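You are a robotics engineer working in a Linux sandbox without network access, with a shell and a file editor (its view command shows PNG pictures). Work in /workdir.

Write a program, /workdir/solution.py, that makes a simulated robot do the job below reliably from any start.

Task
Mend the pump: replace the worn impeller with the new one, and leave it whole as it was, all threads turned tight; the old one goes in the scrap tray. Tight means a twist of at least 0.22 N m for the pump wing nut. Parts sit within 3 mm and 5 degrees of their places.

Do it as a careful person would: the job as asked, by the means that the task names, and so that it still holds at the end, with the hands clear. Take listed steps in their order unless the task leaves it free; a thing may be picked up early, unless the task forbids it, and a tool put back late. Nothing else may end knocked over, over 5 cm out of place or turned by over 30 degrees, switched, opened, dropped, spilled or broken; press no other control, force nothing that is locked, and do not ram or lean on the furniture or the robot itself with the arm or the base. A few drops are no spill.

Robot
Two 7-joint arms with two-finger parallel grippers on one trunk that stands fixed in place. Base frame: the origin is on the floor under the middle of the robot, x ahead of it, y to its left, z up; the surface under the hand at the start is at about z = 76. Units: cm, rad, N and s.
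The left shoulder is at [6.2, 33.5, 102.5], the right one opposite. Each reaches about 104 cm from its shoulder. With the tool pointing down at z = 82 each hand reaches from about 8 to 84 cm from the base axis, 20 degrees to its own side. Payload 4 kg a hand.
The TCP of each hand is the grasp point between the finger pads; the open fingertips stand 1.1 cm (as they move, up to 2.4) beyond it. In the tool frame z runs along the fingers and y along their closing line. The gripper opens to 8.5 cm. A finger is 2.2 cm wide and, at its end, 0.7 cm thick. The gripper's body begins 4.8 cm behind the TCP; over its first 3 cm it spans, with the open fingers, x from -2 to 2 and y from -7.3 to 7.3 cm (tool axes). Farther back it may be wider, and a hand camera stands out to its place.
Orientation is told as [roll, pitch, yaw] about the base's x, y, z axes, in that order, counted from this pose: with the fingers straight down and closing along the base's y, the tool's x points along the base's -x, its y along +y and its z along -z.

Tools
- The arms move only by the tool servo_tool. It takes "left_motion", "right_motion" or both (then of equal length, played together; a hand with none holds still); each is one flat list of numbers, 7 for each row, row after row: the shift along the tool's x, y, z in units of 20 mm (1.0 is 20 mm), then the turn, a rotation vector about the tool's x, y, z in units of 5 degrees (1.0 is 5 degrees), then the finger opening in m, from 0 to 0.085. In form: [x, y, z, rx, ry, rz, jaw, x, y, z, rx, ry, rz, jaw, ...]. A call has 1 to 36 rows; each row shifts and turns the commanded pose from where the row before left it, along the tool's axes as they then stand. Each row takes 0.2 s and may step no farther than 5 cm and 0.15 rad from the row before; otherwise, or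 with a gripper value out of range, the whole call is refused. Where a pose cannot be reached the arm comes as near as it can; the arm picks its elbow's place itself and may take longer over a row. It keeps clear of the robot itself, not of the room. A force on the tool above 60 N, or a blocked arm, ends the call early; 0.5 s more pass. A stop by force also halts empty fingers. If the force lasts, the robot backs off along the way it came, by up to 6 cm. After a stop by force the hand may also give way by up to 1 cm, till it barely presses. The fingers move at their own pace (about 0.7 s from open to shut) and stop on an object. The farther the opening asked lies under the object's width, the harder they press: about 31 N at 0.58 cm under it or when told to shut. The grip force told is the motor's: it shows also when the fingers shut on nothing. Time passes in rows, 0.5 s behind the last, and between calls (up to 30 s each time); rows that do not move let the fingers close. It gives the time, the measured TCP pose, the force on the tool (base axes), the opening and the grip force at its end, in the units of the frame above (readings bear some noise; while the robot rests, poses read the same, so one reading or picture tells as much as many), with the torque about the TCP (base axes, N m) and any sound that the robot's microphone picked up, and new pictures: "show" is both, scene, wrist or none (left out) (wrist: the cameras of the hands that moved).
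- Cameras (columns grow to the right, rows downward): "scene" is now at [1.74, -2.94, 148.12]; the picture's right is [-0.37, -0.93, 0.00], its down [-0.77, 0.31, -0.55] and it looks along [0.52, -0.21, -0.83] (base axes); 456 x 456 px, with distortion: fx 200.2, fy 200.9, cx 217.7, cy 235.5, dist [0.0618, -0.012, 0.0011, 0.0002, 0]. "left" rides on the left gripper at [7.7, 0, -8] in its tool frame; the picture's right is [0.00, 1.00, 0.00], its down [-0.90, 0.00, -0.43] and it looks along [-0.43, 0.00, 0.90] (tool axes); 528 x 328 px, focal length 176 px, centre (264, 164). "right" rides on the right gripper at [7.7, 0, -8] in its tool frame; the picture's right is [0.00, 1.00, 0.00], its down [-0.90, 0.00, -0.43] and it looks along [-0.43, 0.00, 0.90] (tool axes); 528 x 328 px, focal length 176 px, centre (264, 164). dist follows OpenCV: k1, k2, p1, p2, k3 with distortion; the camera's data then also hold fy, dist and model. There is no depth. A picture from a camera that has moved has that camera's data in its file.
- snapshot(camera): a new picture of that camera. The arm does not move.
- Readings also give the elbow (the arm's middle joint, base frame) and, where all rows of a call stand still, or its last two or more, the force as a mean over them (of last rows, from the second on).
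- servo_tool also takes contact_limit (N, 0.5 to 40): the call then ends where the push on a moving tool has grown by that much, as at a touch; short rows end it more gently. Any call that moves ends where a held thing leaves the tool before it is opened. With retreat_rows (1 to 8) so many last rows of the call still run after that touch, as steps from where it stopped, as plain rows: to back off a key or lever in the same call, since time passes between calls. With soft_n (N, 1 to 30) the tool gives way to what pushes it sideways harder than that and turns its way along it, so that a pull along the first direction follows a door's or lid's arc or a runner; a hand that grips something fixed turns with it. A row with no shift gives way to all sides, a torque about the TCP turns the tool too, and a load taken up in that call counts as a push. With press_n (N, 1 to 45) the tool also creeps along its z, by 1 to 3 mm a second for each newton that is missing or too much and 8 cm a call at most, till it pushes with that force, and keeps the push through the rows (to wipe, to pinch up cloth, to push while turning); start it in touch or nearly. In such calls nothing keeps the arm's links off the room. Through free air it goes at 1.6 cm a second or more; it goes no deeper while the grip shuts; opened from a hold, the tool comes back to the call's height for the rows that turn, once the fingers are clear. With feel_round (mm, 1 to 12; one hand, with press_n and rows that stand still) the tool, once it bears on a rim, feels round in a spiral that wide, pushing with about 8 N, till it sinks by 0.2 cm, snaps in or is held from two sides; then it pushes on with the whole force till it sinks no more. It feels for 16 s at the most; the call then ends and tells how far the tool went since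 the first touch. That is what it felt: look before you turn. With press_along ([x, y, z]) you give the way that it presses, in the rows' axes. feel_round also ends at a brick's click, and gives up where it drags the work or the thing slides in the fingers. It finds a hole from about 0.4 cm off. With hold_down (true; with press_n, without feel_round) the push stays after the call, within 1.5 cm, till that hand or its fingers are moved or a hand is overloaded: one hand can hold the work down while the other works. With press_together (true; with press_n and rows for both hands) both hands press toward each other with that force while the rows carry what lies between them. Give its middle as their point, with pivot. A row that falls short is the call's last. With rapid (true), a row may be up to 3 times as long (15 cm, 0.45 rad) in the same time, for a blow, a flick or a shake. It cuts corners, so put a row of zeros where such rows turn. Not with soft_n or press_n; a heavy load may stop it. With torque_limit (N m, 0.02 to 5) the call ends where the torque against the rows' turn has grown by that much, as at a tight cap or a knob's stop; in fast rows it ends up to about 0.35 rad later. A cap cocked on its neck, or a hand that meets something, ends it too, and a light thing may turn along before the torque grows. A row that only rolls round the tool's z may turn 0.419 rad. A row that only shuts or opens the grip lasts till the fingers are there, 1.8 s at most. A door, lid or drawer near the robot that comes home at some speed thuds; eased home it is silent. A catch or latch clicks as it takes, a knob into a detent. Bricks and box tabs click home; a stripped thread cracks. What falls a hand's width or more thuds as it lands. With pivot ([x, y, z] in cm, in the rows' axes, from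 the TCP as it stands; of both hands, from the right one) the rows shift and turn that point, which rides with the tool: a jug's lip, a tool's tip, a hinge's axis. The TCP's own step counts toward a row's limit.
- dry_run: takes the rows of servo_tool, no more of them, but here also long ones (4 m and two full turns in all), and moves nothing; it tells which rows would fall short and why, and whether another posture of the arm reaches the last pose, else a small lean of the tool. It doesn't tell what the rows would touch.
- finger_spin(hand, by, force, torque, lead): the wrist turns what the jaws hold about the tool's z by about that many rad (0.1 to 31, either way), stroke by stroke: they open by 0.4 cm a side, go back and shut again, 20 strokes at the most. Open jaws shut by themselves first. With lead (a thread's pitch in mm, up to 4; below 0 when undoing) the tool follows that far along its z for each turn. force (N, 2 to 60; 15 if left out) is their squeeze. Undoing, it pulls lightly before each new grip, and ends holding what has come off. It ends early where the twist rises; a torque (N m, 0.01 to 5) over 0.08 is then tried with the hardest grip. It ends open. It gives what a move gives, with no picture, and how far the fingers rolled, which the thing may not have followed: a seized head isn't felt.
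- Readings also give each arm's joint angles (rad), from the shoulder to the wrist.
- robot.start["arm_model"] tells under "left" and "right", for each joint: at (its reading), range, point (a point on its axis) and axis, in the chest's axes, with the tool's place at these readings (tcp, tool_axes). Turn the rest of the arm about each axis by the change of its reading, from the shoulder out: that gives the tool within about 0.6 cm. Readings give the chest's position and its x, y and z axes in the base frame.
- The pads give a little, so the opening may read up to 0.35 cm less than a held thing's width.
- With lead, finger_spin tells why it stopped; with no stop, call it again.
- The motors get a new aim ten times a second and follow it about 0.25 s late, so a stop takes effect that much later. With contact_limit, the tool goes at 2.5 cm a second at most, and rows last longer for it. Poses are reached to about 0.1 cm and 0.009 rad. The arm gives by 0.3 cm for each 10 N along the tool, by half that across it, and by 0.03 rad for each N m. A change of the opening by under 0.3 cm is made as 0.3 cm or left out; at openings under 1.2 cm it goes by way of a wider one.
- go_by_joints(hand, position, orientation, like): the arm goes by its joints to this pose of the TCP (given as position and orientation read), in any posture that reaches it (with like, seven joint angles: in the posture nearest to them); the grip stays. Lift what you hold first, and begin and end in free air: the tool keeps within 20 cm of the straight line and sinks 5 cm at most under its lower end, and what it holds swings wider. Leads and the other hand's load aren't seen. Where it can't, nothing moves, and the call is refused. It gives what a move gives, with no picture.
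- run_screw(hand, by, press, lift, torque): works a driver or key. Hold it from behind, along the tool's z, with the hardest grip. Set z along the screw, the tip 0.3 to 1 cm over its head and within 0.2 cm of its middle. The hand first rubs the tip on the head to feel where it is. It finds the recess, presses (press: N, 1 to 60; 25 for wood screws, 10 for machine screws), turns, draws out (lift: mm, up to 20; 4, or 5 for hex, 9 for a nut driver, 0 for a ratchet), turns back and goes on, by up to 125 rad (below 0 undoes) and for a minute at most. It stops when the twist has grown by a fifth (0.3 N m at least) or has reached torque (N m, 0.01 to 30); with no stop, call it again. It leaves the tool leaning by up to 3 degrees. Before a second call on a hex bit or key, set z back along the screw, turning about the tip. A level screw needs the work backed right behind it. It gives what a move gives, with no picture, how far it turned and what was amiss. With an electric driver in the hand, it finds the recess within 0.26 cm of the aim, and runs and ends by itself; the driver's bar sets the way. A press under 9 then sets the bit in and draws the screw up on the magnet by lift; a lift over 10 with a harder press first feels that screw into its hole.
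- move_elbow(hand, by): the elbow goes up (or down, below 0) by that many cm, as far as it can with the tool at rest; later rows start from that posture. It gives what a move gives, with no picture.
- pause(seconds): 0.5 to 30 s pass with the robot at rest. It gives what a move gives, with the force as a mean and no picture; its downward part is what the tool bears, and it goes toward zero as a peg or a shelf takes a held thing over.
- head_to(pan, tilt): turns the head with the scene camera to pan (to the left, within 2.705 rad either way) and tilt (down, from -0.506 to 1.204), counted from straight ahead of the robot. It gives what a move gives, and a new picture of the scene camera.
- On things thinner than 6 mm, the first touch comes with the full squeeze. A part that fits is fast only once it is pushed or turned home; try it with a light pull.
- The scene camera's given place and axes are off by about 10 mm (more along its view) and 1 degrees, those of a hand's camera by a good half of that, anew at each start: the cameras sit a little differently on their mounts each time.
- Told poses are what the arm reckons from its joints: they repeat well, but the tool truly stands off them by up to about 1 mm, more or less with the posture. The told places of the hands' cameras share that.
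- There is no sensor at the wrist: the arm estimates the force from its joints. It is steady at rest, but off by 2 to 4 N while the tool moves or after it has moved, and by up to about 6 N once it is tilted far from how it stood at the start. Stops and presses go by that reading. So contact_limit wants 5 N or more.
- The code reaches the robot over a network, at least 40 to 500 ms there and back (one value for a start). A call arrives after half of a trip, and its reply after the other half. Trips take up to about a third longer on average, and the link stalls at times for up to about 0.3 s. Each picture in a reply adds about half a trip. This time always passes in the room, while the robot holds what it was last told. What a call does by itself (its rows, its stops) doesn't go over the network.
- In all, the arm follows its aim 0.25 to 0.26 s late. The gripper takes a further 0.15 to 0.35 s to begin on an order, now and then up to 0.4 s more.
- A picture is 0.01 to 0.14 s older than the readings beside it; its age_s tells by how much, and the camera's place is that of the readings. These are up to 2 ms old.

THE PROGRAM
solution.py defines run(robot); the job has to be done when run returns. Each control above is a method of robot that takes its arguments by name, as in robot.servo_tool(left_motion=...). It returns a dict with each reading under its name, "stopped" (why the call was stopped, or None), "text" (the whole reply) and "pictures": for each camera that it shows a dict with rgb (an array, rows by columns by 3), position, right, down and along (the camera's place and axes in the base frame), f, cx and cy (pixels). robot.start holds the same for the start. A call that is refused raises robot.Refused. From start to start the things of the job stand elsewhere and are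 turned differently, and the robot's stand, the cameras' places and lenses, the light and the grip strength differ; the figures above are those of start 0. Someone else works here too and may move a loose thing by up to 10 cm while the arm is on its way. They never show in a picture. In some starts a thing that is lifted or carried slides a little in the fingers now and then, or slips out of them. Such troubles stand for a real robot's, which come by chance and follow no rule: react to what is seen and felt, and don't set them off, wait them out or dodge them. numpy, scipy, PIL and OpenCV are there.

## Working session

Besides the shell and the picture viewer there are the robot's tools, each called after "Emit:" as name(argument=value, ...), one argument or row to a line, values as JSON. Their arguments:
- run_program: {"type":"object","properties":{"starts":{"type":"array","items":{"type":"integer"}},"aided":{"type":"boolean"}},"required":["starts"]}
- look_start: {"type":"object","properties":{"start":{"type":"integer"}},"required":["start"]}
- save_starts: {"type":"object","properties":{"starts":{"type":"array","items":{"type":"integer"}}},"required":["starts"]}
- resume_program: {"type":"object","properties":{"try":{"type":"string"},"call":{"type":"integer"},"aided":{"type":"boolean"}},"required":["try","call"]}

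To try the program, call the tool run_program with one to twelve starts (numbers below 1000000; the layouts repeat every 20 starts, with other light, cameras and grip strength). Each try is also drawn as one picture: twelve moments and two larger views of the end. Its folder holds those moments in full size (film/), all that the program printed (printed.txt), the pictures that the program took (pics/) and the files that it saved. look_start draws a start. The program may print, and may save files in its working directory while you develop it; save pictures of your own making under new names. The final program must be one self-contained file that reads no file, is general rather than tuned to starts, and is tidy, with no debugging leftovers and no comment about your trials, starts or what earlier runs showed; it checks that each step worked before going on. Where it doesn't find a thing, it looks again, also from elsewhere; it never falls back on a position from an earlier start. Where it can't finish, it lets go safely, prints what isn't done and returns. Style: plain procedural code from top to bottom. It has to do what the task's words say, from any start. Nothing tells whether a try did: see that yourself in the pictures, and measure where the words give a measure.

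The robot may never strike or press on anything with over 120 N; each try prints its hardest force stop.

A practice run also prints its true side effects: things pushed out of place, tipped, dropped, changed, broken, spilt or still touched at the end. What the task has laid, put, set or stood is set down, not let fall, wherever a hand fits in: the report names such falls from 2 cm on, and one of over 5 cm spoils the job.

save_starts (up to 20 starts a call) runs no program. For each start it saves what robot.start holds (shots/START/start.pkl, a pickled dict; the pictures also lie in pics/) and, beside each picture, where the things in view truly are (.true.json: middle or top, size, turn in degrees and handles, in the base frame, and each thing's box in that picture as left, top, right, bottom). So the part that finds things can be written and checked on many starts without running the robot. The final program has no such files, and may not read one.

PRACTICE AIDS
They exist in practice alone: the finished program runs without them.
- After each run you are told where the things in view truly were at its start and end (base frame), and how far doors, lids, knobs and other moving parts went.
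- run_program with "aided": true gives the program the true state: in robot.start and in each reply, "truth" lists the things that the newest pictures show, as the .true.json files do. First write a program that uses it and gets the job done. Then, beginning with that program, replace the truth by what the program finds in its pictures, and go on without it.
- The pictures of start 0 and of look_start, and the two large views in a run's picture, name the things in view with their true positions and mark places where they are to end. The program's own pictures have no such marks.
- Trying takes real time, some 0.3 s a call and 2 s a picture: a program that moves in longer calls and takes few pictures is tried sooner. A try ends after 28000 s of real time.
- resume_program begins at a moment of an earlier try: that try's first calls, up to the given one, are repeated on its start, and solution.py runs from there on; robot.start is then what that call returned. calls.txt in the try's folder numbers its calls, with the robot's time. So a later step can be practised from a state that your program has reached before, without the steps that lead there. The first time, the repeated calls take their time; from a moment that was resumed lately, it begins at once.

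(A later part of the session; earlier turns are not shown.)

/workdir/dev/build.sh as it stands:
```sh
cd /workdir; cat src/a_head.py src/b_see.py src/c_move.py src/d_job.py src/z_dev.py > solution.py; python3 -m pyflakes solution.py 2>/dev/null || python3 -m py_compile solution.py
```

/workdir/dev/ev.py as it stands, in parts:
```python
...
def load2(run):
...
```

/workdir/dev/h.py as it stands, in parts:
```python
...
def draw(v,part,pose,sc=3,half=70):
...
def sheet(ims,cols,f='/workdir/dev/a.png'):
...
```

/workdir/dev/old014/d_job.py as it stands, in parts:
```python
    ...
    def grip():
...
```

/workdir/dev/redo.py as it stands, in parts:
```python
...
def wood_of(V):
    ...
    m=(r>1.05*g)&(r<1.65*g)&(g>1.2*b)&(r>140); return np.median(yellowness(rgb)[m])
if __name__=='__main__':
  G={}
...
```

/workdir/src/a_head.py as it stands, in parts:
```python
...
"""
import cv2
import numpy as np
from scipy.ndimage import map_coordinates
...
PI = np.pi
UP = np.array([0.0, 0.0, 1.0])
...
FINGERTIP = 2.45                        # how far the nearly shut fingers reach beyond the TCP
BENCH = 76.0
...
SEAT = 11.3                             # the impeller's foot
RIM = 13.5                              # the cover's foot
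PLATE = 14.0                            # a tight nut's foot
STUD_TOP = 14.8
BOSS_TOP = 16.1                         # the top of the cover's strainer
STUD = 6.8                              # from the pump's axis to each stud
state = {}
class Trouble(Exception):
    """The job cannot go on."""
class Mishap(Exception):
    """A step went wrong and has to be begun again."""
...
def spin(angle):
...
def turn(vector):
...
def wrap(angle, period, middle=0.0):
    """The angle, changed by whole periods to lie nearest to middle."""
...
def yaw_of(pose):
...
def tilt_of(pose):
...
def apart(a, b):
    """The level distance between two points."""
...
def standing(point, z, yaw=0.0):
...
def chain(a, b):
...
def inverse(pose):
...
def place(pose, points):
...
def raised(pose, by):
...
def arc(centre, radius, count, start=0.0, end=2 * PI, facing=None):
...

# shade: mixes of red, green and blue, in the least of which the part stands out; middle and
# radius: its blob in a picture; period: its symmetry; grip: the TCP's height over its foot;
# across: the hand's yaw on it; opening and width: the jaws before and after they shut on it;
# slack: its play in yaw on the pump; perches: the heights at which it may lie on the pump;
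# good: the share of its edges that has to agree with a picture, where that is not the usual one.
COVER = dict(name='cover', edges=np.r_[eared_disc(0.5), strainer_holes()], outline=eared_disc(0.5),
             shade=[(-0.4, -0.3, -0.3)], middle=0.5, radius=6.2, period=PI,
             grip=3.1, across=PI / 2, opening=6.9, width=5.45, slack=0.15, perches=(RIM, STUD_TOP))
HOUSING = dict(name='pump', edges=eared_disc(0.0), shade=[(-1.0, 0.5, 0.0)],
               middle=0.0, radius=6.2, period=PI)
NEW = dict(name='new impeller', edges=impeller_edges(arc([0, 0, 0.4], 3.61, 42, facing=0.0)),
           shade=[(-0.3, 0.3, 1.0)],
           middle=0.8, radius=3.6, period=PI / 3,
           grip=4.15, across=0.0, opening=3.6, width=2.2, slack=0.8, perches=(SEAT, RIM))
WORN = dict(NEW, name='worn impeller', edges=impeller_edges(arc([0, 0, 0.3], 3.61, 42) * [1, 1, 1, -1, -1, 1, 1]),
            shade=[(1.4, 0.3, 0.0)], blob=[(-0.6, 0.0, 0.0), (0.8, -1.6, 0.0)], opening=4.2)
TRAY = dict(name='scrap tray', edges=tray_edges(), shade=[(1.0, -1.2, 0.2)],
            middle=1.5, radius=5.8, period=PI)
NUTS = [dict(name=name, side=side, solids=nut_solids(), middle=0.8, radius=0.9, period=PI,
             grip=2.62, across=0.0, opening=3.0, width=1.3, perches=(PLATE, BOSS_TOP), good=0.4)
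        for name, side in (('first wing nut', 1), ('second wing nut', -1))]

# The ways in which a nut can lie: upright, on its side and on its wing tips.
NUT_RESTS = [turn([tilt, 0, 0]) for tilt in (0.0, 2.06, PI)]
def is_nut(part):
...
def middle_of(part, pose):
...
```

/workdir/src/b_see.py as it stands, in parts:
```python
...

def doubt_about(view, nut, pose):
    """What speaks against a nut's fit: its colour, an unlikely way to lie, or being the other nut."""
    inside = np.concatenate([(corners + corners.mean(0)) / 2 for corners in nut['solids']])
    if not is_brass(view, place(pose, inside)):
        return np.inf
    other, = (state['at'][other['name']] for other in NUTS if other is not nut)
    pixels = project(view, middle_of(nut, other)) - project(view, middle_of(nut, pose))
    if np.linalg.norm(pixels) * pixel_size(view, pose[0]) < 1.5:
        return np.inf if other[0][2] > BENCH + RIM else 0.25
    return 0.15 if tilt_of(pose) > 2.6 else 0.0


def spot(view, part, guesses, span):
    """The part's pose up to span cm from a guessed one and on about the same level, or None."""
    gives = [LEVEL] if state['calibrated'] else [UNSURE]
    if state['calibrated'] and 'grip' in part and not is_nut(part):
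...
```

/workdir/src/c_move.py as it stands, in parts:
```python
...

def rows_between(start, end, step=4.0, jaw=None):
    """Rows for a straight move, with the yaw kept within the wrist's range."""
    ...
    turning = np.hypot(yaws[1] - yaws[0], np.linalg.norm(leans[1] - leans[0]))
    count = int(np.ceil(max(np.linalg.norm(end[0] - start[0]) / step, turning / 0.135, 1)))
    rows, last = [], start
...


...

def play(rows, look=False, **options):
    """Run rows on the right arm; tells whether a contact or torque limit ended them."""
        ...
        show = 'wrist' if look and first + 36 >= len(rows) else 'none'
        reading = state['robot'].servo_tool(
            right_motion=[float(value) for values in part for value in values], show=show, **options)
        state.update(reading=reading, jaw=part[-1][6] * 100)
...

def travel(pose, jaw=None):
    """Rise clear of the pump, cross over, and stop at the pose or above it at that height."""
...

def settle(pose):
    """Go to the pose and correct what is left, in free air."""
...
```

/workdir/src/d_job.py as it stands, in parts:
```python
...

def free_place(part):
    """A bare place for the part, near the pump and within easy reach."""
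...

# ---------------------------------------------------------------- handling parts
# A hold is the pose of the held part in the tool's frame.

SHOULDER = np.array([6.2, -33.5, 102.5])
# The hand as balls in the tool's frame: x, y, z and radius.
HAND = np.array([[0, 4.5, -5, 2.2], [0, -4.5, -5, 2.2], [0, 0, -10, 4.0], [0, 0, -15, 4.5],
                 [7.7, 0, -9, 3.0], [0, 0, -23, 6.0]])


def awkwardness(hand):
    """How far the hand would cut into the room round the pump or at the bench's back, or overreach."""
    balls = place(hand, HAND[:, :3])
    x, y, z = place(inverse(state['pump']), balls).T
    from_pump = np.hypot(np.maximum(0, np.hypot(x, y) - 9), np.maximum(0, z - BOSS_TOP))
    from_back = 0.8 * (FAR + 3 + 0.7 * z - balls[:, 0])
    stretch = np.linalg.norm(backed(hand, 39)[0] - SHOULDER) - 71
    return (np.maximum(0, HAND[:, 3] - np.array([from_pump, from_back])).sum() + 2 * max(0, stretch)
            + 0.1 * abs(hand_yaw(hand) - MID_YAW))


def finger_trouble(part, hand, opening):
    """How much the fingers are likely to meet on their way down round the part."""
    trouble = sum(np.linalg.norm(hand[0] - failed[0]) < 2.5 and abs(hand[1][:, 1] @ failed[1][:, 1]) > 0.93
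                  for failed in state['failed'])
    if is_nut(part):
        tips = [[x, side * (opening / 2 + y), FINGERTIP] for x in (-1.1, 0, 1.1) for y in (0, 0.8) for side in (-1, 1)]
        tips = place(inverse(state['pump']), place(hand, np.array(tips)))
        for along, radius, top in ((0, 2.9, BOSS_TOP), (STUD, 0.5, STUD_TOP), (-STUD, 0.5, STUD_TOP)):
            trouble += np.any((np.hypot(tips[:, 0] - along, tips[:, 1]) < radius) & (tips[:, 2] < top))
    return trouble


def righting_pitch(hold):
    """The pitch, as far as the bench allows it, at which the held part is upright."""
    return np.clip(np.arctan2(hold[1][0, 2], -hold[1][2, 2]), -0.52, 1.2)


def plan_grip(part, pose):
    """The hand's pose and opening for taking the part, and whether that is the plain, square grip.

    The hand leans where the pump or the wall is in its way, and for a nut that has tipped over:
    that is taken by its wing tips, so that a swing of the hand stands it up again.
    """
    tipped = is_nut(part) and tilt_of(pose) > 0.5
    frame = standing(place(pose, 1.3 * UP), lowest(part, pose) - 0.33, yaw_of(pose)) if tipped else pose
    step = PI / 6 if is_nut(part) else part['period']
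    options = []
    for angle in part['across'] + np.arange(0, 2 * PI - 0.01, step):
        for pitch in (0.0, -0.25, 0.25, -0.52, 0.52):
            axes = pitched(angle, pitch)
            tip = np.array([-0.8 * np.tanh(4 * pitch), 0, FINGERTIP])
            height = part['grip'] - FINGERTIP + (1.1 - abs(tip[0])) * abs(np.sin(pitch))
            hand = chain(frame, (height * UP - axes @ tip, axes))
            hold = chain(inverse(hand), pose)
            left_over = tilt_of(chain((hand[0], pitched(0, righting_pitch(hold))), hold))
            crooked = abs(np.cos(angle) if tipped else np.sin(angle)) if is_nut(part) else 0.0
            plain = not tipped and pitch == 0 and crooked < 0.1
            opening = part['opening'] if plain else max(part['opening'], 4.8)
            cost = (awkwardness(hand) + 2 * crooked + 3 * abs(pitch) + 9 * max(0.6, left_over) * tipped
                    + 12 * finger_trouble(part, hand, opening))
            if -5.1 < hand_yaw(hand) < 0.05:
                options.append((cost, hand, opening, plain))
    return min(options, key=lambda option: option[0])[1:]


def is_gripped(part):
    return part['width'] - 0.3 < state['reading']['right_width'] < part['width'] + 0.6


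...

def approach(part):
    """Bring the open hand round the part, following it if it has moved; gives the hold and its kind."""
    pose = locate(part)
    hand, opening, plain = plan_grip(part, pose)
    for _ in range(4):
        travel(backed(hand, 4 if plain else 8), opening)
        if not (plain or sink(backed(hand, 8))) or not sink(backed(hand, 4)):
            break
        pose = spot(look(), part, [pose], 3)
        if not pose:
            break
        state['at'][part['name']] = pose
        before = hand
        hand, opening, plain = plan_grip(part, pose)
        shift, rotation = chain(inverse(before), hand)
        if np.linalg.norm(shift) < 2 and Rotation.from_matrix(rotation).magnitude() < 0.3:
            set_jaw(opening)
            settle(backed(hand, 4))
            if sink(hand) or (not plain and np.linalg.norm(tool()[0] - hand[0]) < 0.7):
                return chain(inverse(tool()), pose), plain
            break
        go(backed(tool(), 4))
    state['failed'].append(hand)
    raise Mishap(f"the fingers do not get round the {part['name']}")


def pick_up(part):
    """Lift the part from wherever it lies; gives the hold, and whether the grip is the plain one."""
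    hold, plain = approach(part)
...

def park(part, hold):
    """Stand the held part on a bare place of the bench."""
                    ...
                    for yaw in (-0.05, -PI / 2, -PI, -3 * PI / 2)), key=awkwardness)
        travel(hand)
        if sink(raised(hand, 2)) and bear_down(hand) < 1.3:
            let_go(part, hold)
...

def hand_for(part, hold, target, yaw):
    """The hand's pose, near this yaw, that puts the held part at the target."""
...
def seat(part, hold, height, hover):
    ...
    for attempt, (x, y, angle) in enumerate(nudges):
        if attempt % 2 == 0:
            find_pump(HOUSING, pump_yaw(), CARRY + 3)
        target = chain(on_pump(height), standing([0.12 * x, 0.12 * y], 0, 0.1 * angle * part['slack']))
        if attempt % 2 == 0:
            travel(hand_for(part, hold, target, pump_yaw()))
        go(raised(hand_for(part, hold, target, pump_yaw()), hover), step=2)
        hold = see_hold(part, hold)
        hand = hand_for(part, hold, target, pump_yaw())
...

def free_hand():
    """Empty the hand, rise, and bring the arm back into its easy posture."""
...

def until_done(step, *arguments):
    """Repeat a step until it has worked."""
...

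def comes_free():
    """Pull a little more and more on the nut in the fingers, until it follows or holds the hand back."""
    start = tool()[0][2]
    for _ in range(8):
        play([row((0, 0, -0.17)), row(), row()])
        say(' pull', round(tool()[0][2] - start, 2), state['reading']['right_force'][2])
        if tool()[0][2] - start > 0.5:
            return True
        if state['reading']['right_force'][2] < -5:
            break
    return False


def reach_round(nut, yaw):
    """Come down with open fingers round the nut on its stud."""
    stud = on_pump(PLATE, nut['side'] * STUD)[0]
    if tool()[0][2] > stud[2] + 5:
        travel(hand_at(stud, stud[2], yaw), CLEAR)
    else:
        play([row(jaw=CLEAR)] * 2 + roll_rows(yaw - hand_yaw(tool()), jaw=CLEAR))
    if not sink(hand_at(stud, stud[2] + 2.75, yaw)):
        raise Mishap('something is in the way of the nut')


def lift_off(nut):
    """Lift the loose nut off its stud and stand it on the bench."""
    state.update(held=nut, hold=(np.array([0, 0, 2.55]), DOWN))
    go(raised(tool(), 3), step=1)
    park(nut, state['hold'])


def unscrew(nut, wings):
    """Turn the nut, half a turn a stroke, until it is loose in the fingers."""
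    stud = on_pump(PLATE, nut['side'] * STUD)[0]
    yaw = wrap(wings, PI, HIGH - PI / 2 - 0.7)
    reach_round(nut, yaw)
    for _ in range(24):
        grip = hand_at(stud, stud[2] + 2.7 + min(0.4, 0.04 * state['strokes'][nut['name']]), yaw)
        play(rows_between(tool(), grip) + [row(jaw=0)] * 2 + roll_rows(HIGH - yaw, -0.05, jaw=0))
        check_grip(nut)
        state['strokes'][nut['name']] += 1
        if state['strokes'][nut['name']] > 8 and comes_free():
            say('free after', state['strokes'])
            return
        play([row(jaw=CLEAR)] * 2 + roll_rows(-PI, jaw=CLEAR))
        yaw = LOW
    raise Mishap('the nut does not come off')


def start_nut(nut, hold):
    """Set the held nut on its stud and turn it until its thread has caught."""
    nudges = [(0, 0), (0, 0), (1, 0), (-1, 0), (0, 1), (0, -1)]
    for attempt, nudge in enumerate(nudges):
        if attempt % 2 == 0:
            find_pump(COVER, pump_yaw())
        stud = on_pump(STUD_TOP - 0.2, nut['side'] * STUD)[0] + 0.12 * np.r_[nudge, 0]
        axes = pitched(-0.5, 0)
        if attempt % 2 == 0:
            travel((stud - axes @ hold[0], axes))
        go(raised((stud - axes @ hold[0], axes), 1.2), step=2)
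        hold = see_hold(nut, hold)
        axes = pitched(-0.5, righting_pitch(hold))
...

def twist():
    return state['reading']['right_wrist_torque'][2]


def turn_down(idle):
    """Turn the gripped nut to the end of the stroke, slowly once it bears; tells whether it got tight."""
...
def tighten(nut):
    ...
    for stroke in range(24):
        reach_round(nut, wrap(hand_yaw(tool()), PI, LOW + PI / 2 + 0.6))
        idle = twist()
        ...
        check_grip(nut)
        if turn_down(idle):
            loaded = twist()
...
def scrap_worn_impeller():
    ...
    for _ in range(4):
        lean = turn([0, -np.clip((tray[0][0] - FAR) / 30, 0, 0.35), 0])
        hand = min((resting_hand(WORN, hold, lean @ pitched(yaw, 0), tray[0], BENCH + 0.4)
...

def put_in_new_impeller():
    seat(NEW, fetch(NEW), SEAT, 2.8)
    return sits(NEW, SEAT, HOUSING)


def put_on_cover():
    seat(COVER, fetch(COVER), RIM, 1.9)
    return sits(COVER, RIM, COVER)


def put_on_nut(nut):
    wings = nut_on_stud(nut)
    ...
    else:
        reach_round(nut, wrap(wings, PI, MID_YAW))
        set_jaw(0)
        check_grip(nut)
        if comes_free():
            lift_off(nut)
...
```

```bash
cd /workdir && cat > /tmp/v.py <<'E'
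exec(open('dev/redo.py').read().split("if __name__=='__main__':")[0])
ims=[]
for run,shots in (('018_start15',(12,13,14,17)),('018_start6',(15,16,19,24)),('018_start18',(14,21,23,27))):
    V,N=load2(run); state['wood']=wood_of(V)
    for k in shots:
        v=V[k]; state['mount']=v['mount']; n=[n for n in N if n['shot']==k][-1]
        t=min([t for t in v['truth'] if 'nut' in t['name'] and 'centre' in t]+[dict(centre=n['pose'][0],yaw=0,tilt=0)],key=lambda t:apart(t['centre'],[53,V[2]['truth'] and n['pose'][0][1]])+ (9 if 'name' not in t else 0))
        pose=n['pose'] if n['quality']>0 else standing(t['centre'],90,np.radians(t['yaw']))
        im=draw(v,NUTS[0],pose,4,42); cv2.putText(im,'%s #%d q%.2f'%(run[-2:],k,n['quality']),(5,20),0,0.6,(255,255,255),2); ims.append(im)
sheet(ims,4)
E
python3 /tmp/v.py
```

```text
(no output)
```

View /workdir/dev/a.png

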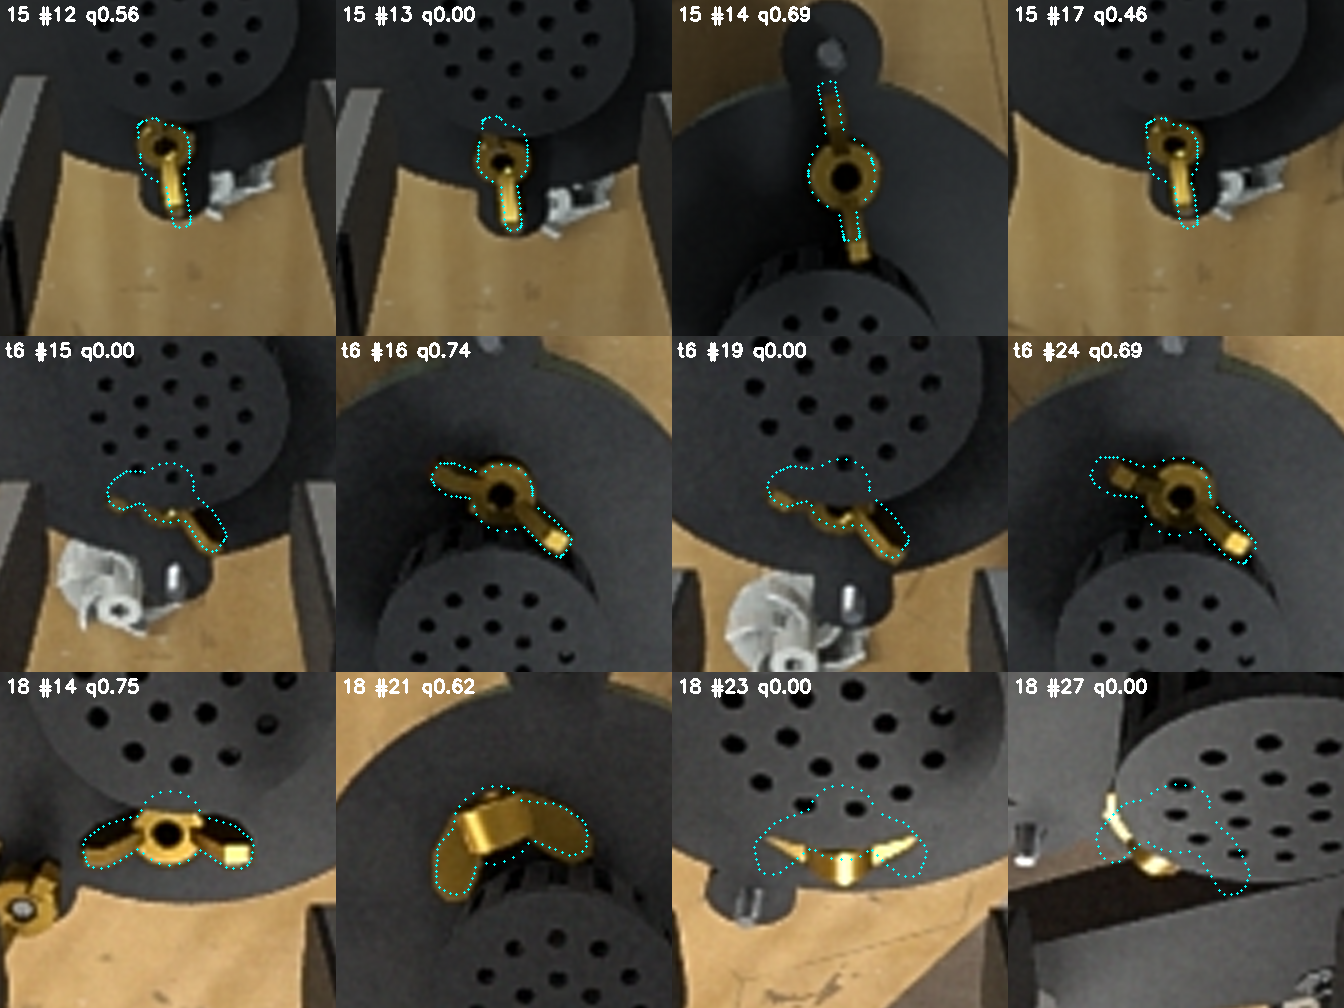

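```bash
cd /workdir
cat > dev/x3.py <<'E'
import time
def trial():
    state['jaw'] = 4.4
    go(raised(tool(), 6)); ease_arm([48, -22, 104])
    for k, (p, yaw, pitch) in enumerate((([51, -1.5, 79], -PI / 2, 1.2), ([50, -33.5, 79], -PI, 1.2), ([50, -33.5, 79], -0.05, 1.2), ([50, -33.5, 79], -PI / 2, 1.2), ([50, -33.5, 79], -3 * PI / 2, 1.2), ([40, -20, 79], -0.05, -0.52), ([40, -20, 79], -PI, 0.52), ([90, 0, 79], -PI, 0))):
        hand = np.array(p, float), pitched(yaw, pitch)
        route = [tool(), above(hand), hand]
        rows = []
        for a, b in zip(route, route[1:]):
            ya, yb = hand_yaw(a), hand_yaw(b)
            mid = hand_at((a[0] + b[0]) / 2, (a[0][2] + b[0][2]) / 2, (ya + yb) / 2)
            for c, d in ((a, mid), (mid, b)):
                s, r = chain(inverse(c), d); rows.append(row(s, Rotation.from_matrix(r).as_rotvec()))
        t = time.time(); r = state['robot'].dry_run(right_motion=[float(v) for x in rows for v in x])
        print(k, round(time.time() - t, 1), {a: b for a, b in r.items() if a not in ('text', 'pictures')} if k < 2 else '', r['text'][:420])
E
bash dev/x.sh dev/x3.py 018_start12; cat > /tmp/v.py <<'E'
exec(open('dev/ev.py').read().split("if __name__")[0])
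V,N=load2('018_start12'); ims=[]
pump=standing([53,-17.5],BENCH,-PI/2)
for k in (2,5,8,9):
    v=V[k]; state['mount']=V[9]['mount']
    im=cv2.resize(v['rgb'].astype(np.uint8)[...,::-1],None,fx=1.5,fy=1.5)
    for c,r,z,col in (((2.3,7.5),3,10,(0,0,255)),((0,0),6.5,14,(255,255,0)),((0,0),6.5,0,(255,0,255))):
        for q in project(v,place(pump,arc([*c,z],r,40)[:,:3])): cv2.circle(im,tuple(int(a*1.5) for a in q),1,col,-1)
    ims.append(im)
sheet(ims,2)
E
python3 /tmp/v.py
```

```text
(no output)
```

Emit:
resume_program(
  try="018_start12",
  call=119,
)

```text
start 12: the program ran to its end; ended at 349 s after 10 calls; force stops 0; side effects: none; picture: runs/021_start12/film.png
truly, at the start (base frame, cm): new impeller middle [48.3, -39.0, 77.4], turned -74.0 degrees; strainer cover middle [53.0, -17.5, 90.8], turned -90.0 degrees; pump wing nut middle [53.0, -10.7, 90.9], turned -90.0 degrees; pump wing nut middle [53.0, -24.3, 90.9], turned -90.0 degrees; scrap tray top [63.7, -37.0, 76.4], turned 77.0 degrees; plant label middle [74.2, 9.0, 122.8], turned -92.0 degrees; labels drawer middle [75.6, 9.2, 123.9], slid to 0.0 (shut 0.0, open 11.2); spare sump pump middle [54.3, -17.5, 83.4], turned -90.0 degrees; pump leaflet middle [73.6, 6.5, 89.3], turned -90.0 degrees; seed tin middle [73.3, 10.6, 135.8], turned -87.0 degrees; can press ram middle [78.8, -25.0, 121.1], slid to -0.0 (shut 0.0, open 13.0); seed tin middle [73.3, 21.1, 129.6], turned -88.0 degrees; dill drawer middle [75.6, 9.2, 136.3], slid to -0.0 (shut 0.0, open 11.2); aster drawer middle [75.6, 19.7, 130.1], slid to -0.0 (shut 0.0, open 11.2); seed tin middle [73.3, 21.1, 135.8], turned -91.0 degrees; seed tin middle [73.3, 31.6, 123.4], turned -91.0 degrees
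truly, at the end (base frame, cm): new impeller middle [48.3, -39.0, 77.4], turned -74.0 degrees; strainer cover middle [53.0, -17.5, 90.8], turned -90.0 degrees; pump wing nut middle [53.0, -10.7, 91.5], turned -83.0 degrees; pump wing nut middle [51.0, -1.5, 76.9], turned -180.0 degrees; worn impeller middle [53.0, -17.6, 88.7], turned -90.0 degrees; scrap tray top [63.7, -37.0, 76.4], turned 77.0 degrees; spare sump pump middle [54.3, -17.5, 83.4], turned -90.0 degrees; scrap tray middle [63.7, -37.0, 77.1], turned 77.0 degrees; can press ram middle [78.8, -25.0, 121.1], slid to -0.0 (shut 0.0, open 13.0); seed tin middle [73.3, 31.6, 123.4], turned -91.0 degrees; poppy drawer middle [75.6, 40.8, 123.9], slid to -0.0 (shut 0.0, open 11.2); seed tin middle [73.3, 31.6, 129.6], turned -92.0 degrees; marigold drawer middle [75.6, 30.3, 123.9], slid to 0.0 (shut 0.0, open 11.2); oily rag middle [58.0, 43.9, 76.7], its own corners [[45.7, 55.1, 76.5], [45.9, 34.3, 76.3], [69.6, 32.0, 76.3], [70.2, 55.7, 76.5]], 85% lying open; seed tin middle [73.3, 21.1, 123.4], turned -87.0 degrees; pump leaflet middle [73.6, 6.5, 89.3], turned -90.0 degrees
truly, parts that move: labels drawer slides from 0 (shut) to 112 (open) mm: 0 at the start, 0 to 0 on the way, 0 at the end; can press ram slides from 0 (shut) to 130 (open) mm: -0 at the start, -0 to -0 on the way, -0 at the end; dill drawer slides from 0 (shut) to 112 (open) mm: -0 at the start, -0 to -0 on the way, -0 at the end; aster drawer slides from 0 (shut) to 112 (open) mm: -0 at the start, -0 to -0 on the way, -0 at the end; poppy drawer slides from 0 (shut) to 112 (open) mm: -0 at the start, -0 to -0 on the way, -0 at the end; marigold drawer slides from 0 (shut) to 112 (open) mm: 0 at the start, 0 to 0 on the way, 0 at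 the end
0 0.1 {'stopped': None, 'every row is in reach': ''} every row is in reach
1 0.4 {'stopped': None, 'right hand would fall short': 'row 4 (row 4: joint 4 at its end (1 is at the shoulder); short by 3.7 cm and 0.506 rad; no clear posture reaches the last pose from here; it does with the tool turned by [0.07, -0.192, 0.175] rad about the base axes)'} right hand would fall short: row 4 (row 4: joint 4 at its end (1 is at the shoulder); short by 3.7 cm and 0.506 rad; no clear posture reaches the last pose from here; it does with the tool turned by [0.07, -0.192, 0.175] rad about the base axes)
2 0.5  right hand would fall short: row 4 (row 4: joint 6, 7 at its end (1 is at the shoulder); short by 1.8 cm and 0.262 rad; no clear posture reaches the last pose from here; it does with the tool turned by [0.122, -0.384, -0.349] rad about the base axes)
3 0.1  every row is in reach
4 0.2  every row is in reach
5 0.4  every row is in reach
6 0.4  right hand would fall short: row 4 (row 4: joint 4 at its end (1 is at the shoulder); short by 1.1 cm and 0.07 rad; no clear posture reaches the last pose from here; it does with the tool turned by [-0.157, -0.192, -0.087] rad about the base axes)
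7 0.4  right hand would fall short: row 2, 3, 4 (row 2: joint 4 at its end (1 is at the shoulder); short by 22.9 cm and 0.733 rad; no clear posture reaches the last pose from here)
```

View /workdir/dev/a.png

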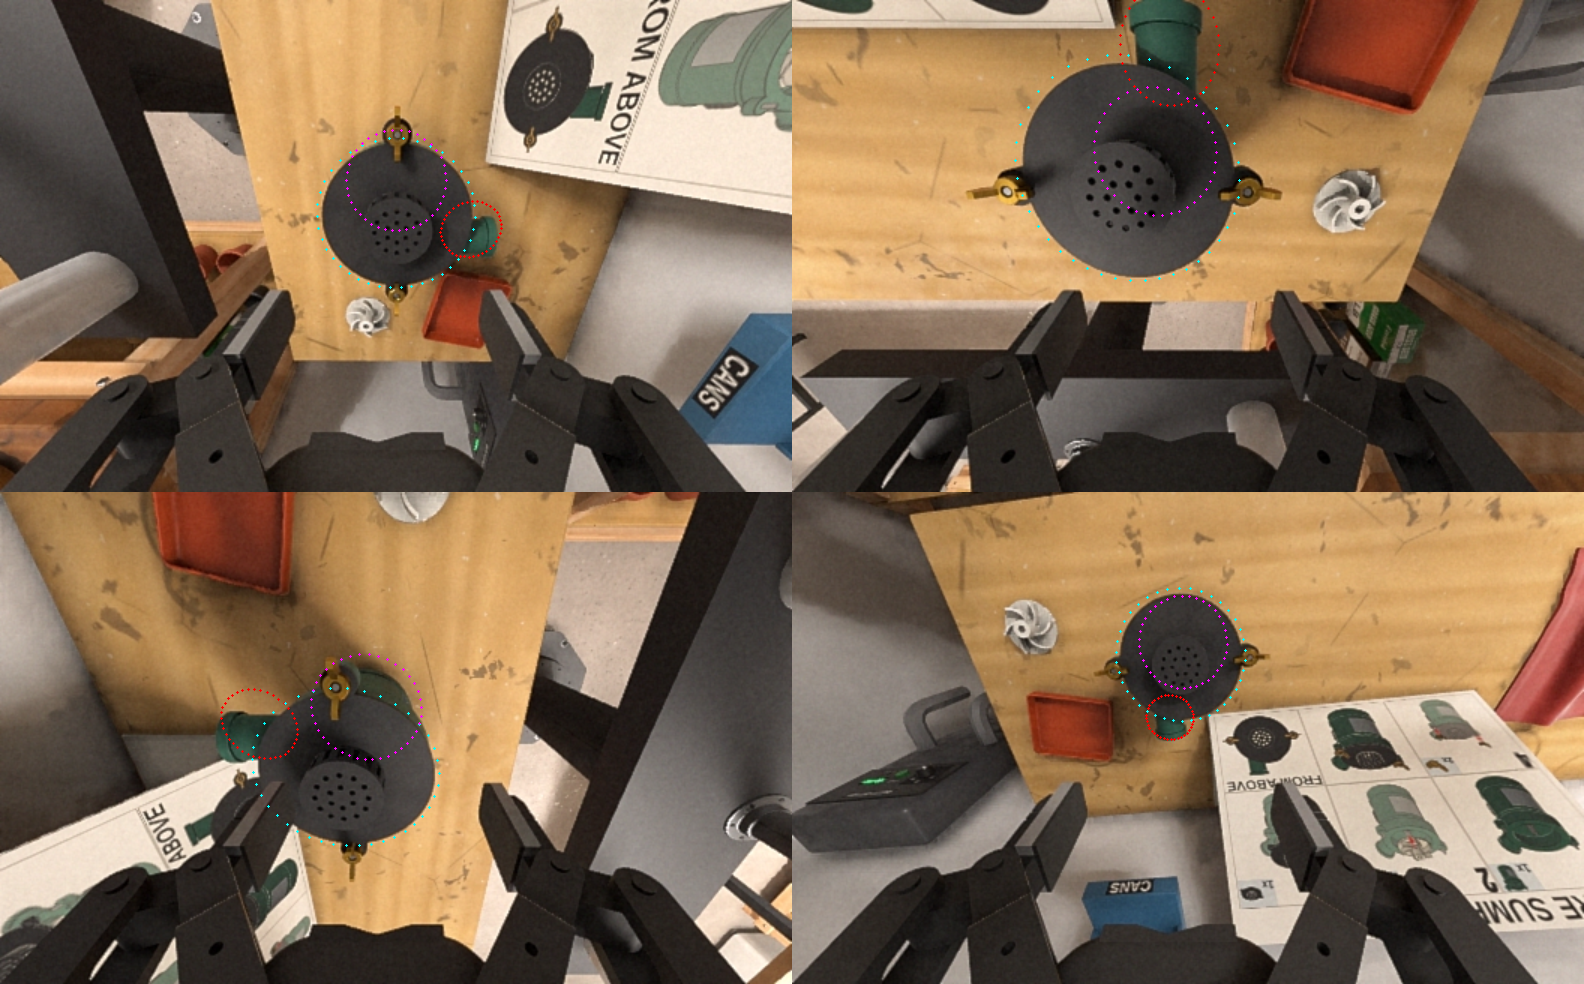

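```bash
cd /workdir && python3 - <<'E'
def edit(p):
    global s, path
    path=p; s=open(p).read()
def save(): open(path,'w').write(s)
def rep(a,b):
    global s
    assert s.count(a)==1,(a,s.count(a)); s=s.replace(a,b)
def between(a,b,new):
    global s
    i=s.index(a); j=s.index(b,i); s=s[:i]+new+s[j:]

edit('src/a_head.py')
rep("middle=0.5, radius=6.2, period=PI,\n             grip=3.1","middle=0.5, radius=6.2, period=PI, bulk=(2.75, 2.6),\n             grip=3.1")
rep("middle=0.8, radius=3.6, period=PI / 3,","middle=0.8, radius=3.6, period=PI / 3, bulk=(3.6, 2.5),")
rep("middle=1.5, radius=5.8, period=PI)","middle=1.5, radius=5.8, period=PI, bulk=(6.5, 2.2))")
rep("middle=0.8, radius=0.9, period=PI,","middle=0.8, radius=0.9, period=PI, bulk=(1.75, 1.8),")
between("# shade: mixes","COVER = dict",'''# shade: mixes of red, green and blue, in the least of which the part stands out;
# middle and radius: its blob in a picture; period: its symmetry;
# bulk: the radius and height of what the hand must keep clear of;
# grip: the TCP's height over its foot; across: the hand's yaw on it;
# opening and width: the jaws before and after they shut on it;
# slack: its play in yaw on the pump; perches: the heights at which it may lie on the pump;
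# good: the share of its edges that has to agree with a picture, if not the usual one.
''')
rep("# The ways in which a nut","PARTS = (*NUTS, COVER, NEW, WORN, TRAY)\n\n# The ways in which a nut")
save()

edit('src/b_see.py')
between("def doubt_about","def spot",'''def doubt_about(view, nut, pose):
    """What speaks against a nut's fit: its colour, an unlikely way to lie, or being the other nut."""
    inside = np.concatenate([(corners + corners.mean(0)) / 2 for corners in nut['solids']])
    middle, level = middle_of(nut, pose), lowest(nut, pose) - BENCH
    on_boss = apart(middle, state['pump'][0]) < 2.8
    if not is_brass(view, place(pose, inside)) or on_boss != (level > PLATE + 1):
        return np.inf
    other, = (state['at'][other['name']] for other in NUTS if other is not nut)
    pixels = project(view, middle_of(nut, other)) - project(view, middle)
    if np.linalg.norm(pixels) * pixel_size(view, middle) < 1.5:
        return np.inf if other[0][2] > BENCH + RIM else 0.25
    return (0.4 if level > RIM else 0.15) * (tilt_of(pose) > 2.6)


''')
save()

edit('src/c_move.py')
rep("def rows_between(start, end, step=4.0, jaw=None):","def rows_between(start, end, step=4.0, jaw=None, swing=0.135):")
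rep("turning / 0.135, 1)","turning / swing, 1)")
rep('''def play(rows, look=False, **options):''','''def motion(rows):
    return [float(value) for values in rows for value in values]


def play(rows, look=False, **options):''')
rep('''state['robot'].servo_tool(
            right_motion=[float(value) for values in part for value in values], show=show, **options)''','''state['robot'].servo_tool(right_motion=motion(part), show=show, **options)''')
rep('''state['robot'].servo_tool(
        left_motion=[float(value) for value in row(shift / count, jaw=8.5)] * count)''','''state['robot'].servo_tool(left_motion=motion([row(shift / count, jaw=8.5)] * count))''')
between("def travel(","def settle",'''def route_to(pose):
    """The way that rises clear of the pump, crosses over, and ends at the pose or above it."""
    route = [above(tool()), above(pose)]
    for point, axes in list(route):
        if point[0] > FAR + 1:
            route.insert(-1, (np.r_[FAR, point[1:]], axes))
    return route


def travel(pose, jaw=None):
    go(*route_to(pose), jaw=jaw)


def in_reach(pose):
    """Whether the arm could travel over to the pose and come down to it."""
    poses = [tool(), *route_to(pose), pose]
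    rows = [values for start, end in zip(poses, poses[1:]) for values in rows_between(start, end, 20, swing=0.5)]
    return 'short' not in state['robot'].dry_run(right_motion=motion(rows))['text']


''')
save()

edit('src/d_job.py')
between("def free_place(part)","# ---------------------------------------------------------------- handling",'''def free_places(part):
    """Bare places for the part, near the hand and within easy reach, each with its cost."""
    grid, clearance = state['bare']
    for other in PARTS:
        if other is not part:
            distance = np.linalg.norm((grid - state['at'][other['name']][0])[..., :2], axis=-1)
            clearance = np.minimum(clearance, distance - other['radius'] - 1)
    from_pump, from_hand, from_shoulder = (np.linalg.norm((grid - point)[..., :2], axis=-1)
                                           for point in (state['pump'][0], tool()[0], SHOULDER))
    ahead = grid[..., 0] - state['pump'][0][0]
    faults = [part['radius'] + 3.5 - clearance, 15 + part['radius'] - from_pump,
              -9 - ahead, grid[..., 0] - (FAR - 4), from_shoulder - 63]
    cost = 0.3 * from_hand + 0.1 * abs(ahead + 2) + 6 * np.maximum(0, faults).sum(0)
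    places = []
    for _ in range(30):
        places.append((cost.min(), grid.reshape(-1, 3)[cost.argmin()]))
        cost[np.linalg.norm(grid - places[-1][1], axis=-1) < 4] = np.inf
    return places


def may_be_on_pump(part):
    point = state['at'][part['name']][0]
    return apart(point, state['pump'][0]) < 16 and point[2] > BENCH + SEAT - 2


def outer_yaw(point):
    """The hand's yaw that has the camera on the side of the point that faces away from the pump."""
    outward = point - state['pump'][0]
    return np.clip(wrap(np.arctan2(outward[1], outward[0]) - PI, 2 * PI, MID_YAW), -4.9, -0.1)


def spot_on_pump(part, yaw):
    view = look_down(state['pump'][0], CARRY + 1, yaw)
    pose = spot(view, part, [on_pump(height) for height in part['perches']], STUD if is_nut(part) else 12)
    return pose if pose and pose[0][2] > BENCH + SEAT - 2 else None


def locate(part):
    """Where the part now lies, on the pump or on the bench."""
    guess, pose = state['at'][part['name']], None
    if may_be_on_pump(part):
        pose = spot_on_pump(part, pump_yaw(-1)) or spot_on_pump(part, pump_yaw(1))
    if pose and is_nut(part):
        pose = spot_on_pump(part, outer_yaw(pose[0])) or pose
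    pose = pose or find(part, lying(part, guess[0], BENCH, spin(yaw_of(guess))), outer_yaw(guess[0]))
    state['at'][part['name']] = pose
    return pose


''')
between("SHOULDER = np.array","def righting_pitch",'''SHOULDER = np.array([6.2, -33.5, 102.5])
# The hand as balls in the tool's frame: x, y, z and radius. A finger's y counts from its pad.
FINGER = np.array([[-0.75, 0.35, 2.1, 0.45], [0, 0.35, 2.1, 0.45], [0.75, 0.35, 2.1, 0.45],
                   [0, 0.9, 0.3, 1.2], [0, 1.9, -2, 2.0]])
BODY = np.array([[0, 5, -5.5, 3.0], [0, -5, -5.5, 3.0], [0, 0, -10, 4.5], [0, 0, -15, 5.0],
                 [7.7, 0, -9, 3.5], [0, 0, -23, 6.0]])


def obstacles(part):
    """The pump and the other parts as upright cylinders: x, y and z of the top, and the radius."""
    pump = np.array([[0, 0, PLATE if is_nut(part) else SEAT + 1.5, 6.3], [1.5, 7.5, 12.5, 3.0],
                     [STUD, 0, STUD_TOP, 0.4], [-STUD, 0, STUD_TOP, 0.4],
                     [STUD, 0, RIM, 1.1], [-STUD, 0, RIM, 1.1]])
    cylinders = list(np.c_[place(state['pump'], pump[:, :3]), pump[:, 3]])
    for other in PARTS:
        if other is not part:
            pose, (radius, height) = state['at'][other['name']], other['bulk']
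            cylinders.append([*middle_of(other, pose)[:2], lowest(other, pose) + height, radius])
    return np.array(cylinders)


def awkwardness(hand, opening, cylinders):
    """A cost for how far the hand would cut into the cylinders or the bench's back, or overreach."""
    finger = FINGER + [0, opening / 2, 0, 0]
    balls = np.concatenate([finger, finger * [1, -1, 1, 1], BODY])
    centres = place(hand, balls[:, :3])
    offset = centres[:, None] - cylinders[:, :3]
    beside, over = np.hypot(offset[..., 0], offset[..., 1]) - cylinders[:, 3], offset[..., 2]
    distance = np.hypot(np.maximum(0, beside), np.maximum(0, over)) + np.minimum(0, np.maximum(beside, over))
    from_back = 0.8 * (FAR + 3 + 0.7 * (centres[:, 2] - BENCH) - centres[:, 0])
    stretch = np.linalg.norm(backed(hand, 39)[0] - SHOULDER) - 71
    return (15 * np.maximum(0, balls[:, 3] - distance.min(1)).sum()
            + 3 * np.maximum(0, balls[:, 3] - from_back).sum()
            + 2 * max(0, stretch) + 0.1 * abs(hand_yaw(hand) - MID_YAW))


def easiest(options):
    """Of options that begin with a cost and a pose of the hand, the cheapest that the arm can reach."""
    for option in sorted(options, key=lambda option: option[0]):
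        if -5.1 < hand_yaw(option[1]) < 0.05 and in_reach(option[1]):
            return option[1:]
    raise Trouble('a part is out of reach')


''')
between("def plan_grip","def is_gripped",'''def plan_grip(part, pose):
    """The hand's pose and opening for taking the part, and whether that is the plain, square grip.

    The hand leans or shifts where something is in its way. A nut that has tipped over is best
    taken by its wing tips, so that a swing of the hand stands it up again.
    """
    tipped = is_nut(part) and tilt_of(pose) > 0.5
    frame = standing(place(pose, 1.3 * UP), lowest(part, pose) - 0.33, yaw_of(pose)) if tipped else pose
    cylinders, options = obstacles(part), []
    for angle in part['across'] + np.arange(0, 2 * PI - 0.01, PI / 6 if is_nut(part) else part['period']):
        on_tips = abs(np.sin(angle)) * is_nut(part)
        opening = part['opening'] + min(1.8, 2.6 * on_tips + 0.8 * tipped)
        for pitch, shift in ((0, 0), (0, 0.6), (0, -0.6), (-0.25, 0.6), (0.25, -0.6), (-0.52, 0.8), (0.52, -0.8)):
            axes = pitched(angle, pitch)
            height = part['grip'] - FINGERTIP + (1.1 - abs(shift)) * abs(np.sin(pitch))
            hand = chain(frame, (height * UP - axes @ [shift, 0, FINGERTIP], axes))
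            cost = (awkwardness(hand, opening, cylinders) + awkwardness(backed(hand, 5), opening, cylinders)) / 2
            cost += 12 * sum(np.linalg.norm(hand[0] - point) < 2.5 and abs(hand[1][:, 1] @ line[:, 1]) > 0.93
                             for point, line in state['failed'])
            if tipped:
                hold = chain(inverse(hand), pose)
                left_over = tilt_of(chain((hand[0], pitched(0, righting_pitch(hold))), hold))
                cost += 9 * max(0.6, left_over) + 2 * abs(np.cos(angle))
            else:
                cost += 2 * on_tips
            plain = not tipped and shift == 0 and on_tips < 0.1
            options.append((cost + 2 * abs(pitch) + 0.5 * abs(shift), hand, opening, plain))
    return easiest(options)


''')
between("def approach(part)","def pick_up",'''def approach(part):
    """Bring the open hand round the part, following it if it has moved; gives the hold and its kind."""
    pose = locate(part)
    hand, opening, plain = plan_grip(part, pose)
    for _ in range(4):
        travel(backed(hand, 4 if plain else 8), opening)
        if not (plain or sink(backed(hand, 8))) or not sink(backed(hand, 4)):
            break
        before = hand
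        if not (is_nut(part) and may_be_on_pump(part)):
            pose = spot(look(), part, [pose], 3)
            if not pose:
                break
            state['at'][part['name']] = pose
            hand, opening, plain = plan_grip(part, pose)
        shift, rotation = chain(inverse(before), hand)
        if np.linalg.norm(shift) < 2 and Rotation.from_matrix(rotation).magnitude() < 0.3:
            set_jaw(opening)
            settle(backed(hand, 4))
            if sink(hand) or (not plain and np.linalg.norm(tool()[0] - hand[0]) < 0.7):
                return chain(inverse(tool()), pose), plain
            break
        go(backed(tool(), 4))
    state['failed'].append(hand)
    raise Mishap(f"the fingers do not get round the {part['name']}")


''')
between("def park(part","def hand_for",'''def resting_options(part, hold, point, level, lean=0.0):
    """The poses of the hand, each with its cost, that set the held part down upright at the point."""
    cylinders = obstacles(part)
    hands = [resting_hand(part, hold, turn([0, -lean, 0]) @ pitched(yaw, righting_pitch(hold)), point, level)
             for yaw in (-0.05, -PI / 2, -PI, -3 * PI / 2)]
    return [(awkwardness(hand, part['opening'], cylinders), hand) for hand in hands]


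def park(part, hold):
    """Stand the held part on a bare place of the bench."""
    options = [(cost + more, hand) for cost, point in free_places(part)
               for more, hand in resting_options(part, hold, point, BENCH)]
    for _ in range(4):
        hand, = easiest(options)
        travel(hand)
        if sink(raised(hand, 2)) and bear_down(hand) < 1.3:
            let_go(part, hold)
            return
        options = [option for option in options if apart(option[1][0], hand[0]) > part['radius'] + 4]
    raise Trouble(f"there is no room for the {part['name']}")


''')
rep('''        if attempt % 2 == 0:
            find_pump(HOUSING, pump_yaw(), CARRY + 3)
''','''        if attempt in (2, 4, 6):
            find_pump(HOUSING, pump_yaw(), CARRY + 3)
''')
rep('''        go(raised(hand_for(part, hold, target, pump_yaw()), hover), step=2)
''','''        if not sink(raised(hand_for(part, hold, target, pump_yaw()), hover)):
            break
''')
between("def free_hand","def until_done",'''def install(part, height, hover, top):
    """Put the part in its place on the pump, whose top then is the given one; tells whether it sits."""
    if not may_be_on_pump(part):
        find_pump(HOUSING, pump_yaw())
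    seat(part, fetch(part), height, hover)
    return sits(part, height, top)


def free_hand():
    """Empty the hand, rise, and bring the arm back into its easy posture."""
    part = state['held']
    if part and set_jaw(0) > 0.25:
        go(backed(tool(), 2), step=1)
        park(part, state['hold'])
    elif part:
        state['at'][part['name']] = standing(tool()[0], tool()[0][2])
        state['held'] = None
    if state['jaw'] == 0:
        set_jaw(min(state['reading']['right_width'] + 1.4, 8.5))
    if tool()[0][2] < CARRY - 1 or tool()[0][0] > FAR + 1:
        with suppress(Mishap):
            go(backed(tool(), 6))
        travel(hand_at(np.minimum(tool()[0], FAR), CARRY, hand_yaw(tool())))
    ease_arm(state['pump'][0] + [-5, -5, 28])
    set_jaw(8.5)


''')
between("def comes_free","def lift_off",'''def comes_free():
    """Pull a little more and more on the nut in the fingers, until it follows or holds the hand back."""
    start = tool()[0][2]
    for pulls in range(1, 7):
        play([row((0, 0, -0.17)), row(), row()])
        say(' pull', round(tool()[0][2] - start, 2), state['reading']['right_force'][2])
        if state['reading']['right_force'][2] < -4:
            break
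        if tool()[0][2] - start > 0.5:
            return True
    play([row((0, 0, 0.17 * pulls))])
    return False


def grip_on_stud(nut, yaw, height=2.75):
    """Come down round the nut on its stud and take it by the wings; gives the wrist's idle twist."""
    stud = on_pump(PLATE, nut['side'] * STUD)[0]
    if tool()[0][2] > stud[2] + 5:
        travel(hand_at(stud, stud[2], yaw), CLEAR)
    else:
        play([row(jaw=CLEAR)] * 2 + roll_rows(yaw - hand_yaw(tool()), jaw=CLEAR))
    if not sink(hand_at(stud, stud[2] + height, yaw)):
        raise Mishap('something is in the way of the nut')
    idle = twist()
    set_jaw(0)
    check_grip(nut)
    return idle


''')
between("def unscrew","def start_nut",'''def unscrew(nut, wings):
    """Turn the nut, half a turn a stroke, until it is loose in the fingers.

    A loose nut that is turned back jams on its stud, so the last strokes are slow and wary.
    """
    for stroke in range(24):
        done = state['strokes'][nut['name']]
        late = done >= 8
        yaw = wrap(wings, PI, HIGH - PI / 2 - 0.7)
        grip_on_stud(nut, yaw, 2.7 + min(0.4, 0.04 * done))
        if late and stroke == 0 and comes_free():
            return
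        if late:
            play(roll_rows(HIGH - yaw, -0.12, step=0.2), torque_limit=0.5)
        else:
            play(roll_rows(HIGH - yaw, -0.05))
        check_grip(nut)
        state['strokes'][nut['name']] += 1
        if late and comes_free():
            say('free after', done + 1)
            return
        wings = hand_yaw(tool())
    raise Mishap('the nut does not come off')


''')
rep('''        if attempt % 2 == 0:
            find_pump(COVER, pump_yaw())
''','''        if attempt in (2, 4):
            find_pump(COVER, pump_yaw())
''')
rep('''        go(raised((stud - axes @ hold[0], axes), 1.2), step=2)
''','''        if not sink(raised((stud - axes @ hold[0], axes), 1.2)):
            break
''')
between("        reach_round(nut, wrap(hand_yaw","        if turn_down(idle):",'''        idle = grip_on_stud(nut, wrap(hand_yaw(tool()), PI, LOW + PI / 2 + 0.6))
''')
rep('''        reach_round(nut, wrap(wings, PI, MID_YAW))
        set_jaw(0)
        check_grip(nut)
''','''        grip_on_stud(nut, wrap(wings, PI, MID_YAW))
''')
rep('''def twist():
    return state['reading']['right_wrist_torque'][2]


''','')
rep('''def comes_free''','''def twist():
    return state['reading']['right_wrist_torque'][2]


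def comes_free''')
between("        lean = turn([0, -np.clip","        travel(hand)\n        if sink(raised(hand, 4))",'''        lean = np.clip((tray[0][0] - FAR) / 30, 0, 0.35)
        hand, = easiest(resting_options(WORN, hold, tray[0], BENCH + 0.4, lean))
''')
between("def put_in_new_impeller","def put_on_nut",'''def put_in_new_impeller():
    return install(NEW, SEAT, 2.8, HOUSING)


def put_on_cover():
    return install(COVER, RIM, 1.9, COVER)


''')
save()
edit('src/a_head.py'); rep('import cv2\n','from contextlib import suppress\n\nimport cv2\n'); save()
E
bash dev/build.sh; cat > /tmp/v.py <<'E'
exec(open('dev/redo.py').read().split("if __name__=='__main__':")[0])
def note(tag,view,part,pose,q): print('   ',pose[0]-state['pump'][0],round(np.degrees(yaw_of(pose))),round(np.degrees(tilt_of(pose))),'%.2f'%q)
state['calibrated']=True
def on(h): return raised(state['pump'],h)
for run,shots in (('018_start15',(12,14,17)),('018_start6',(15,16,24)),('018_start18',(12,14,21)),('018_start2',(12,13)),('018_start14',(12,13))):
    V,N=load2(run); state['wood']=wood_of(V)
    for k in shots:
        v=V[k]; state['mount']=v['mount']; state['pump']=standing([n for n in N if n['shot']<=k and n['part']=='cover'][-1]['pose'][0],BENCH,-PI/2)
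        state['at']={NUTS[1]['name']:chain(state['pump'],standing([-6.8,0],14))}
        print(run,k,[((t['centre']-state['pump'][0]).round(1),t['yaw'],t['tilt']) for t in v['truth'] if 'nut' in t['name']],end='')
        spot(v,NUTS[0],[on(PLATE),on(BOSS_TOP)],STUD)
E
python3 /tmp/v.py | sed 's/array//g'
```

```text
018_start15 12 [(([ 0. ,  6.8, 14.9]), -90.0, 0), (([-0.4, -4.4, 14.9]), -79.0, 0)]    [-0.34 -4.93 14.  ] -72 0 0.56
018_start15 14 [(([ 0. ,  6.8, 14.9]), -90.0, 0), (([-0.4, -4.4, 14.9]), -79.0, 0)]    [-0.31 -4.3  14.02] -80 0 0.56
018_start15 17 [(([ 0. ,  6.8, 14.9]), -90.0, 0), (([-0.4, -4.4, 14.9]), -79.0, 0)]    [-0.41 -4.99 14.  ] -73 0 0.46
018_start6 15 [(([ 0.1,  6.8, 14.9]), -91.0, 0), (([-0.2, -3.4, 14.9]), -32.0, 0)]    [ 0.  0. 14.] -90 0 0.00
018_start6 16 [(([ 0.1,  6.8, 14.9]), -91.0, 0), (([-0.2, -3.4, 14.9]), -32.0, 0)]    [-0.31 -3.34 14.02] -32 0 0.71
018_start6 24 [(([ 0.1,  6.8, 14.9]), -91.0, 0), (([-0.2, -3.4, 14.9]), -32.0, 0)]    [-0.21 -3.39 14.02] -32 0 0.61
018_start18 12 [(([-0. ,  6.9, 14.9]), -90.0, 0), (([-1.7,  3.5, 14.9]), -146.0, 0)]    [-1.69  3.42 14.  ] 33 0 0.74
018_start18 14 [(([-0. ,  6.9, 14.9]), -90.0, 0), (([-1.7,  3.5, 14.9]), -146.0, 0)]    [-1.8   3.49 13.99] 32 0 0.75
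018_start18 21 [(([-1.7,  3.1, 14.7]), 30.0, 90), (([-1.2, 16. ,  0.9]), -179.0, 0)]    [-2.19  3.68 15.01] 31 118 0.62
018_start2 12 [(([ 0. ,  6.8, 14.9]), -91.0, 0), (([-1.,  1., 17.]), -104.0, 0)]    [-0.84  0.92 16.11] -104 0 0.67
018_start2 13 [(([ 0. ,  6.8, 14.9]), -91.0, 0), (([-1.,  1., 17.]), -104.0, 0)]    [-0.82  0.92 16.11] -104 0 0.63
018_start14 12 [(([ 0.1,  6.9, 14.9]), -90.0, 0), (([-0.8,  2. , 17. ]), -110.0, 0)]    [-0.81  1.99 16.09] 66 0 0.79
018_start14 13 [(([ 0.1,  6.9, 14.9]), -90.0, 0), (([-0.8,  2. , 17. ]), -110.0, 0)]    [-0.84  2.   16.09] 68 0 0.72
```

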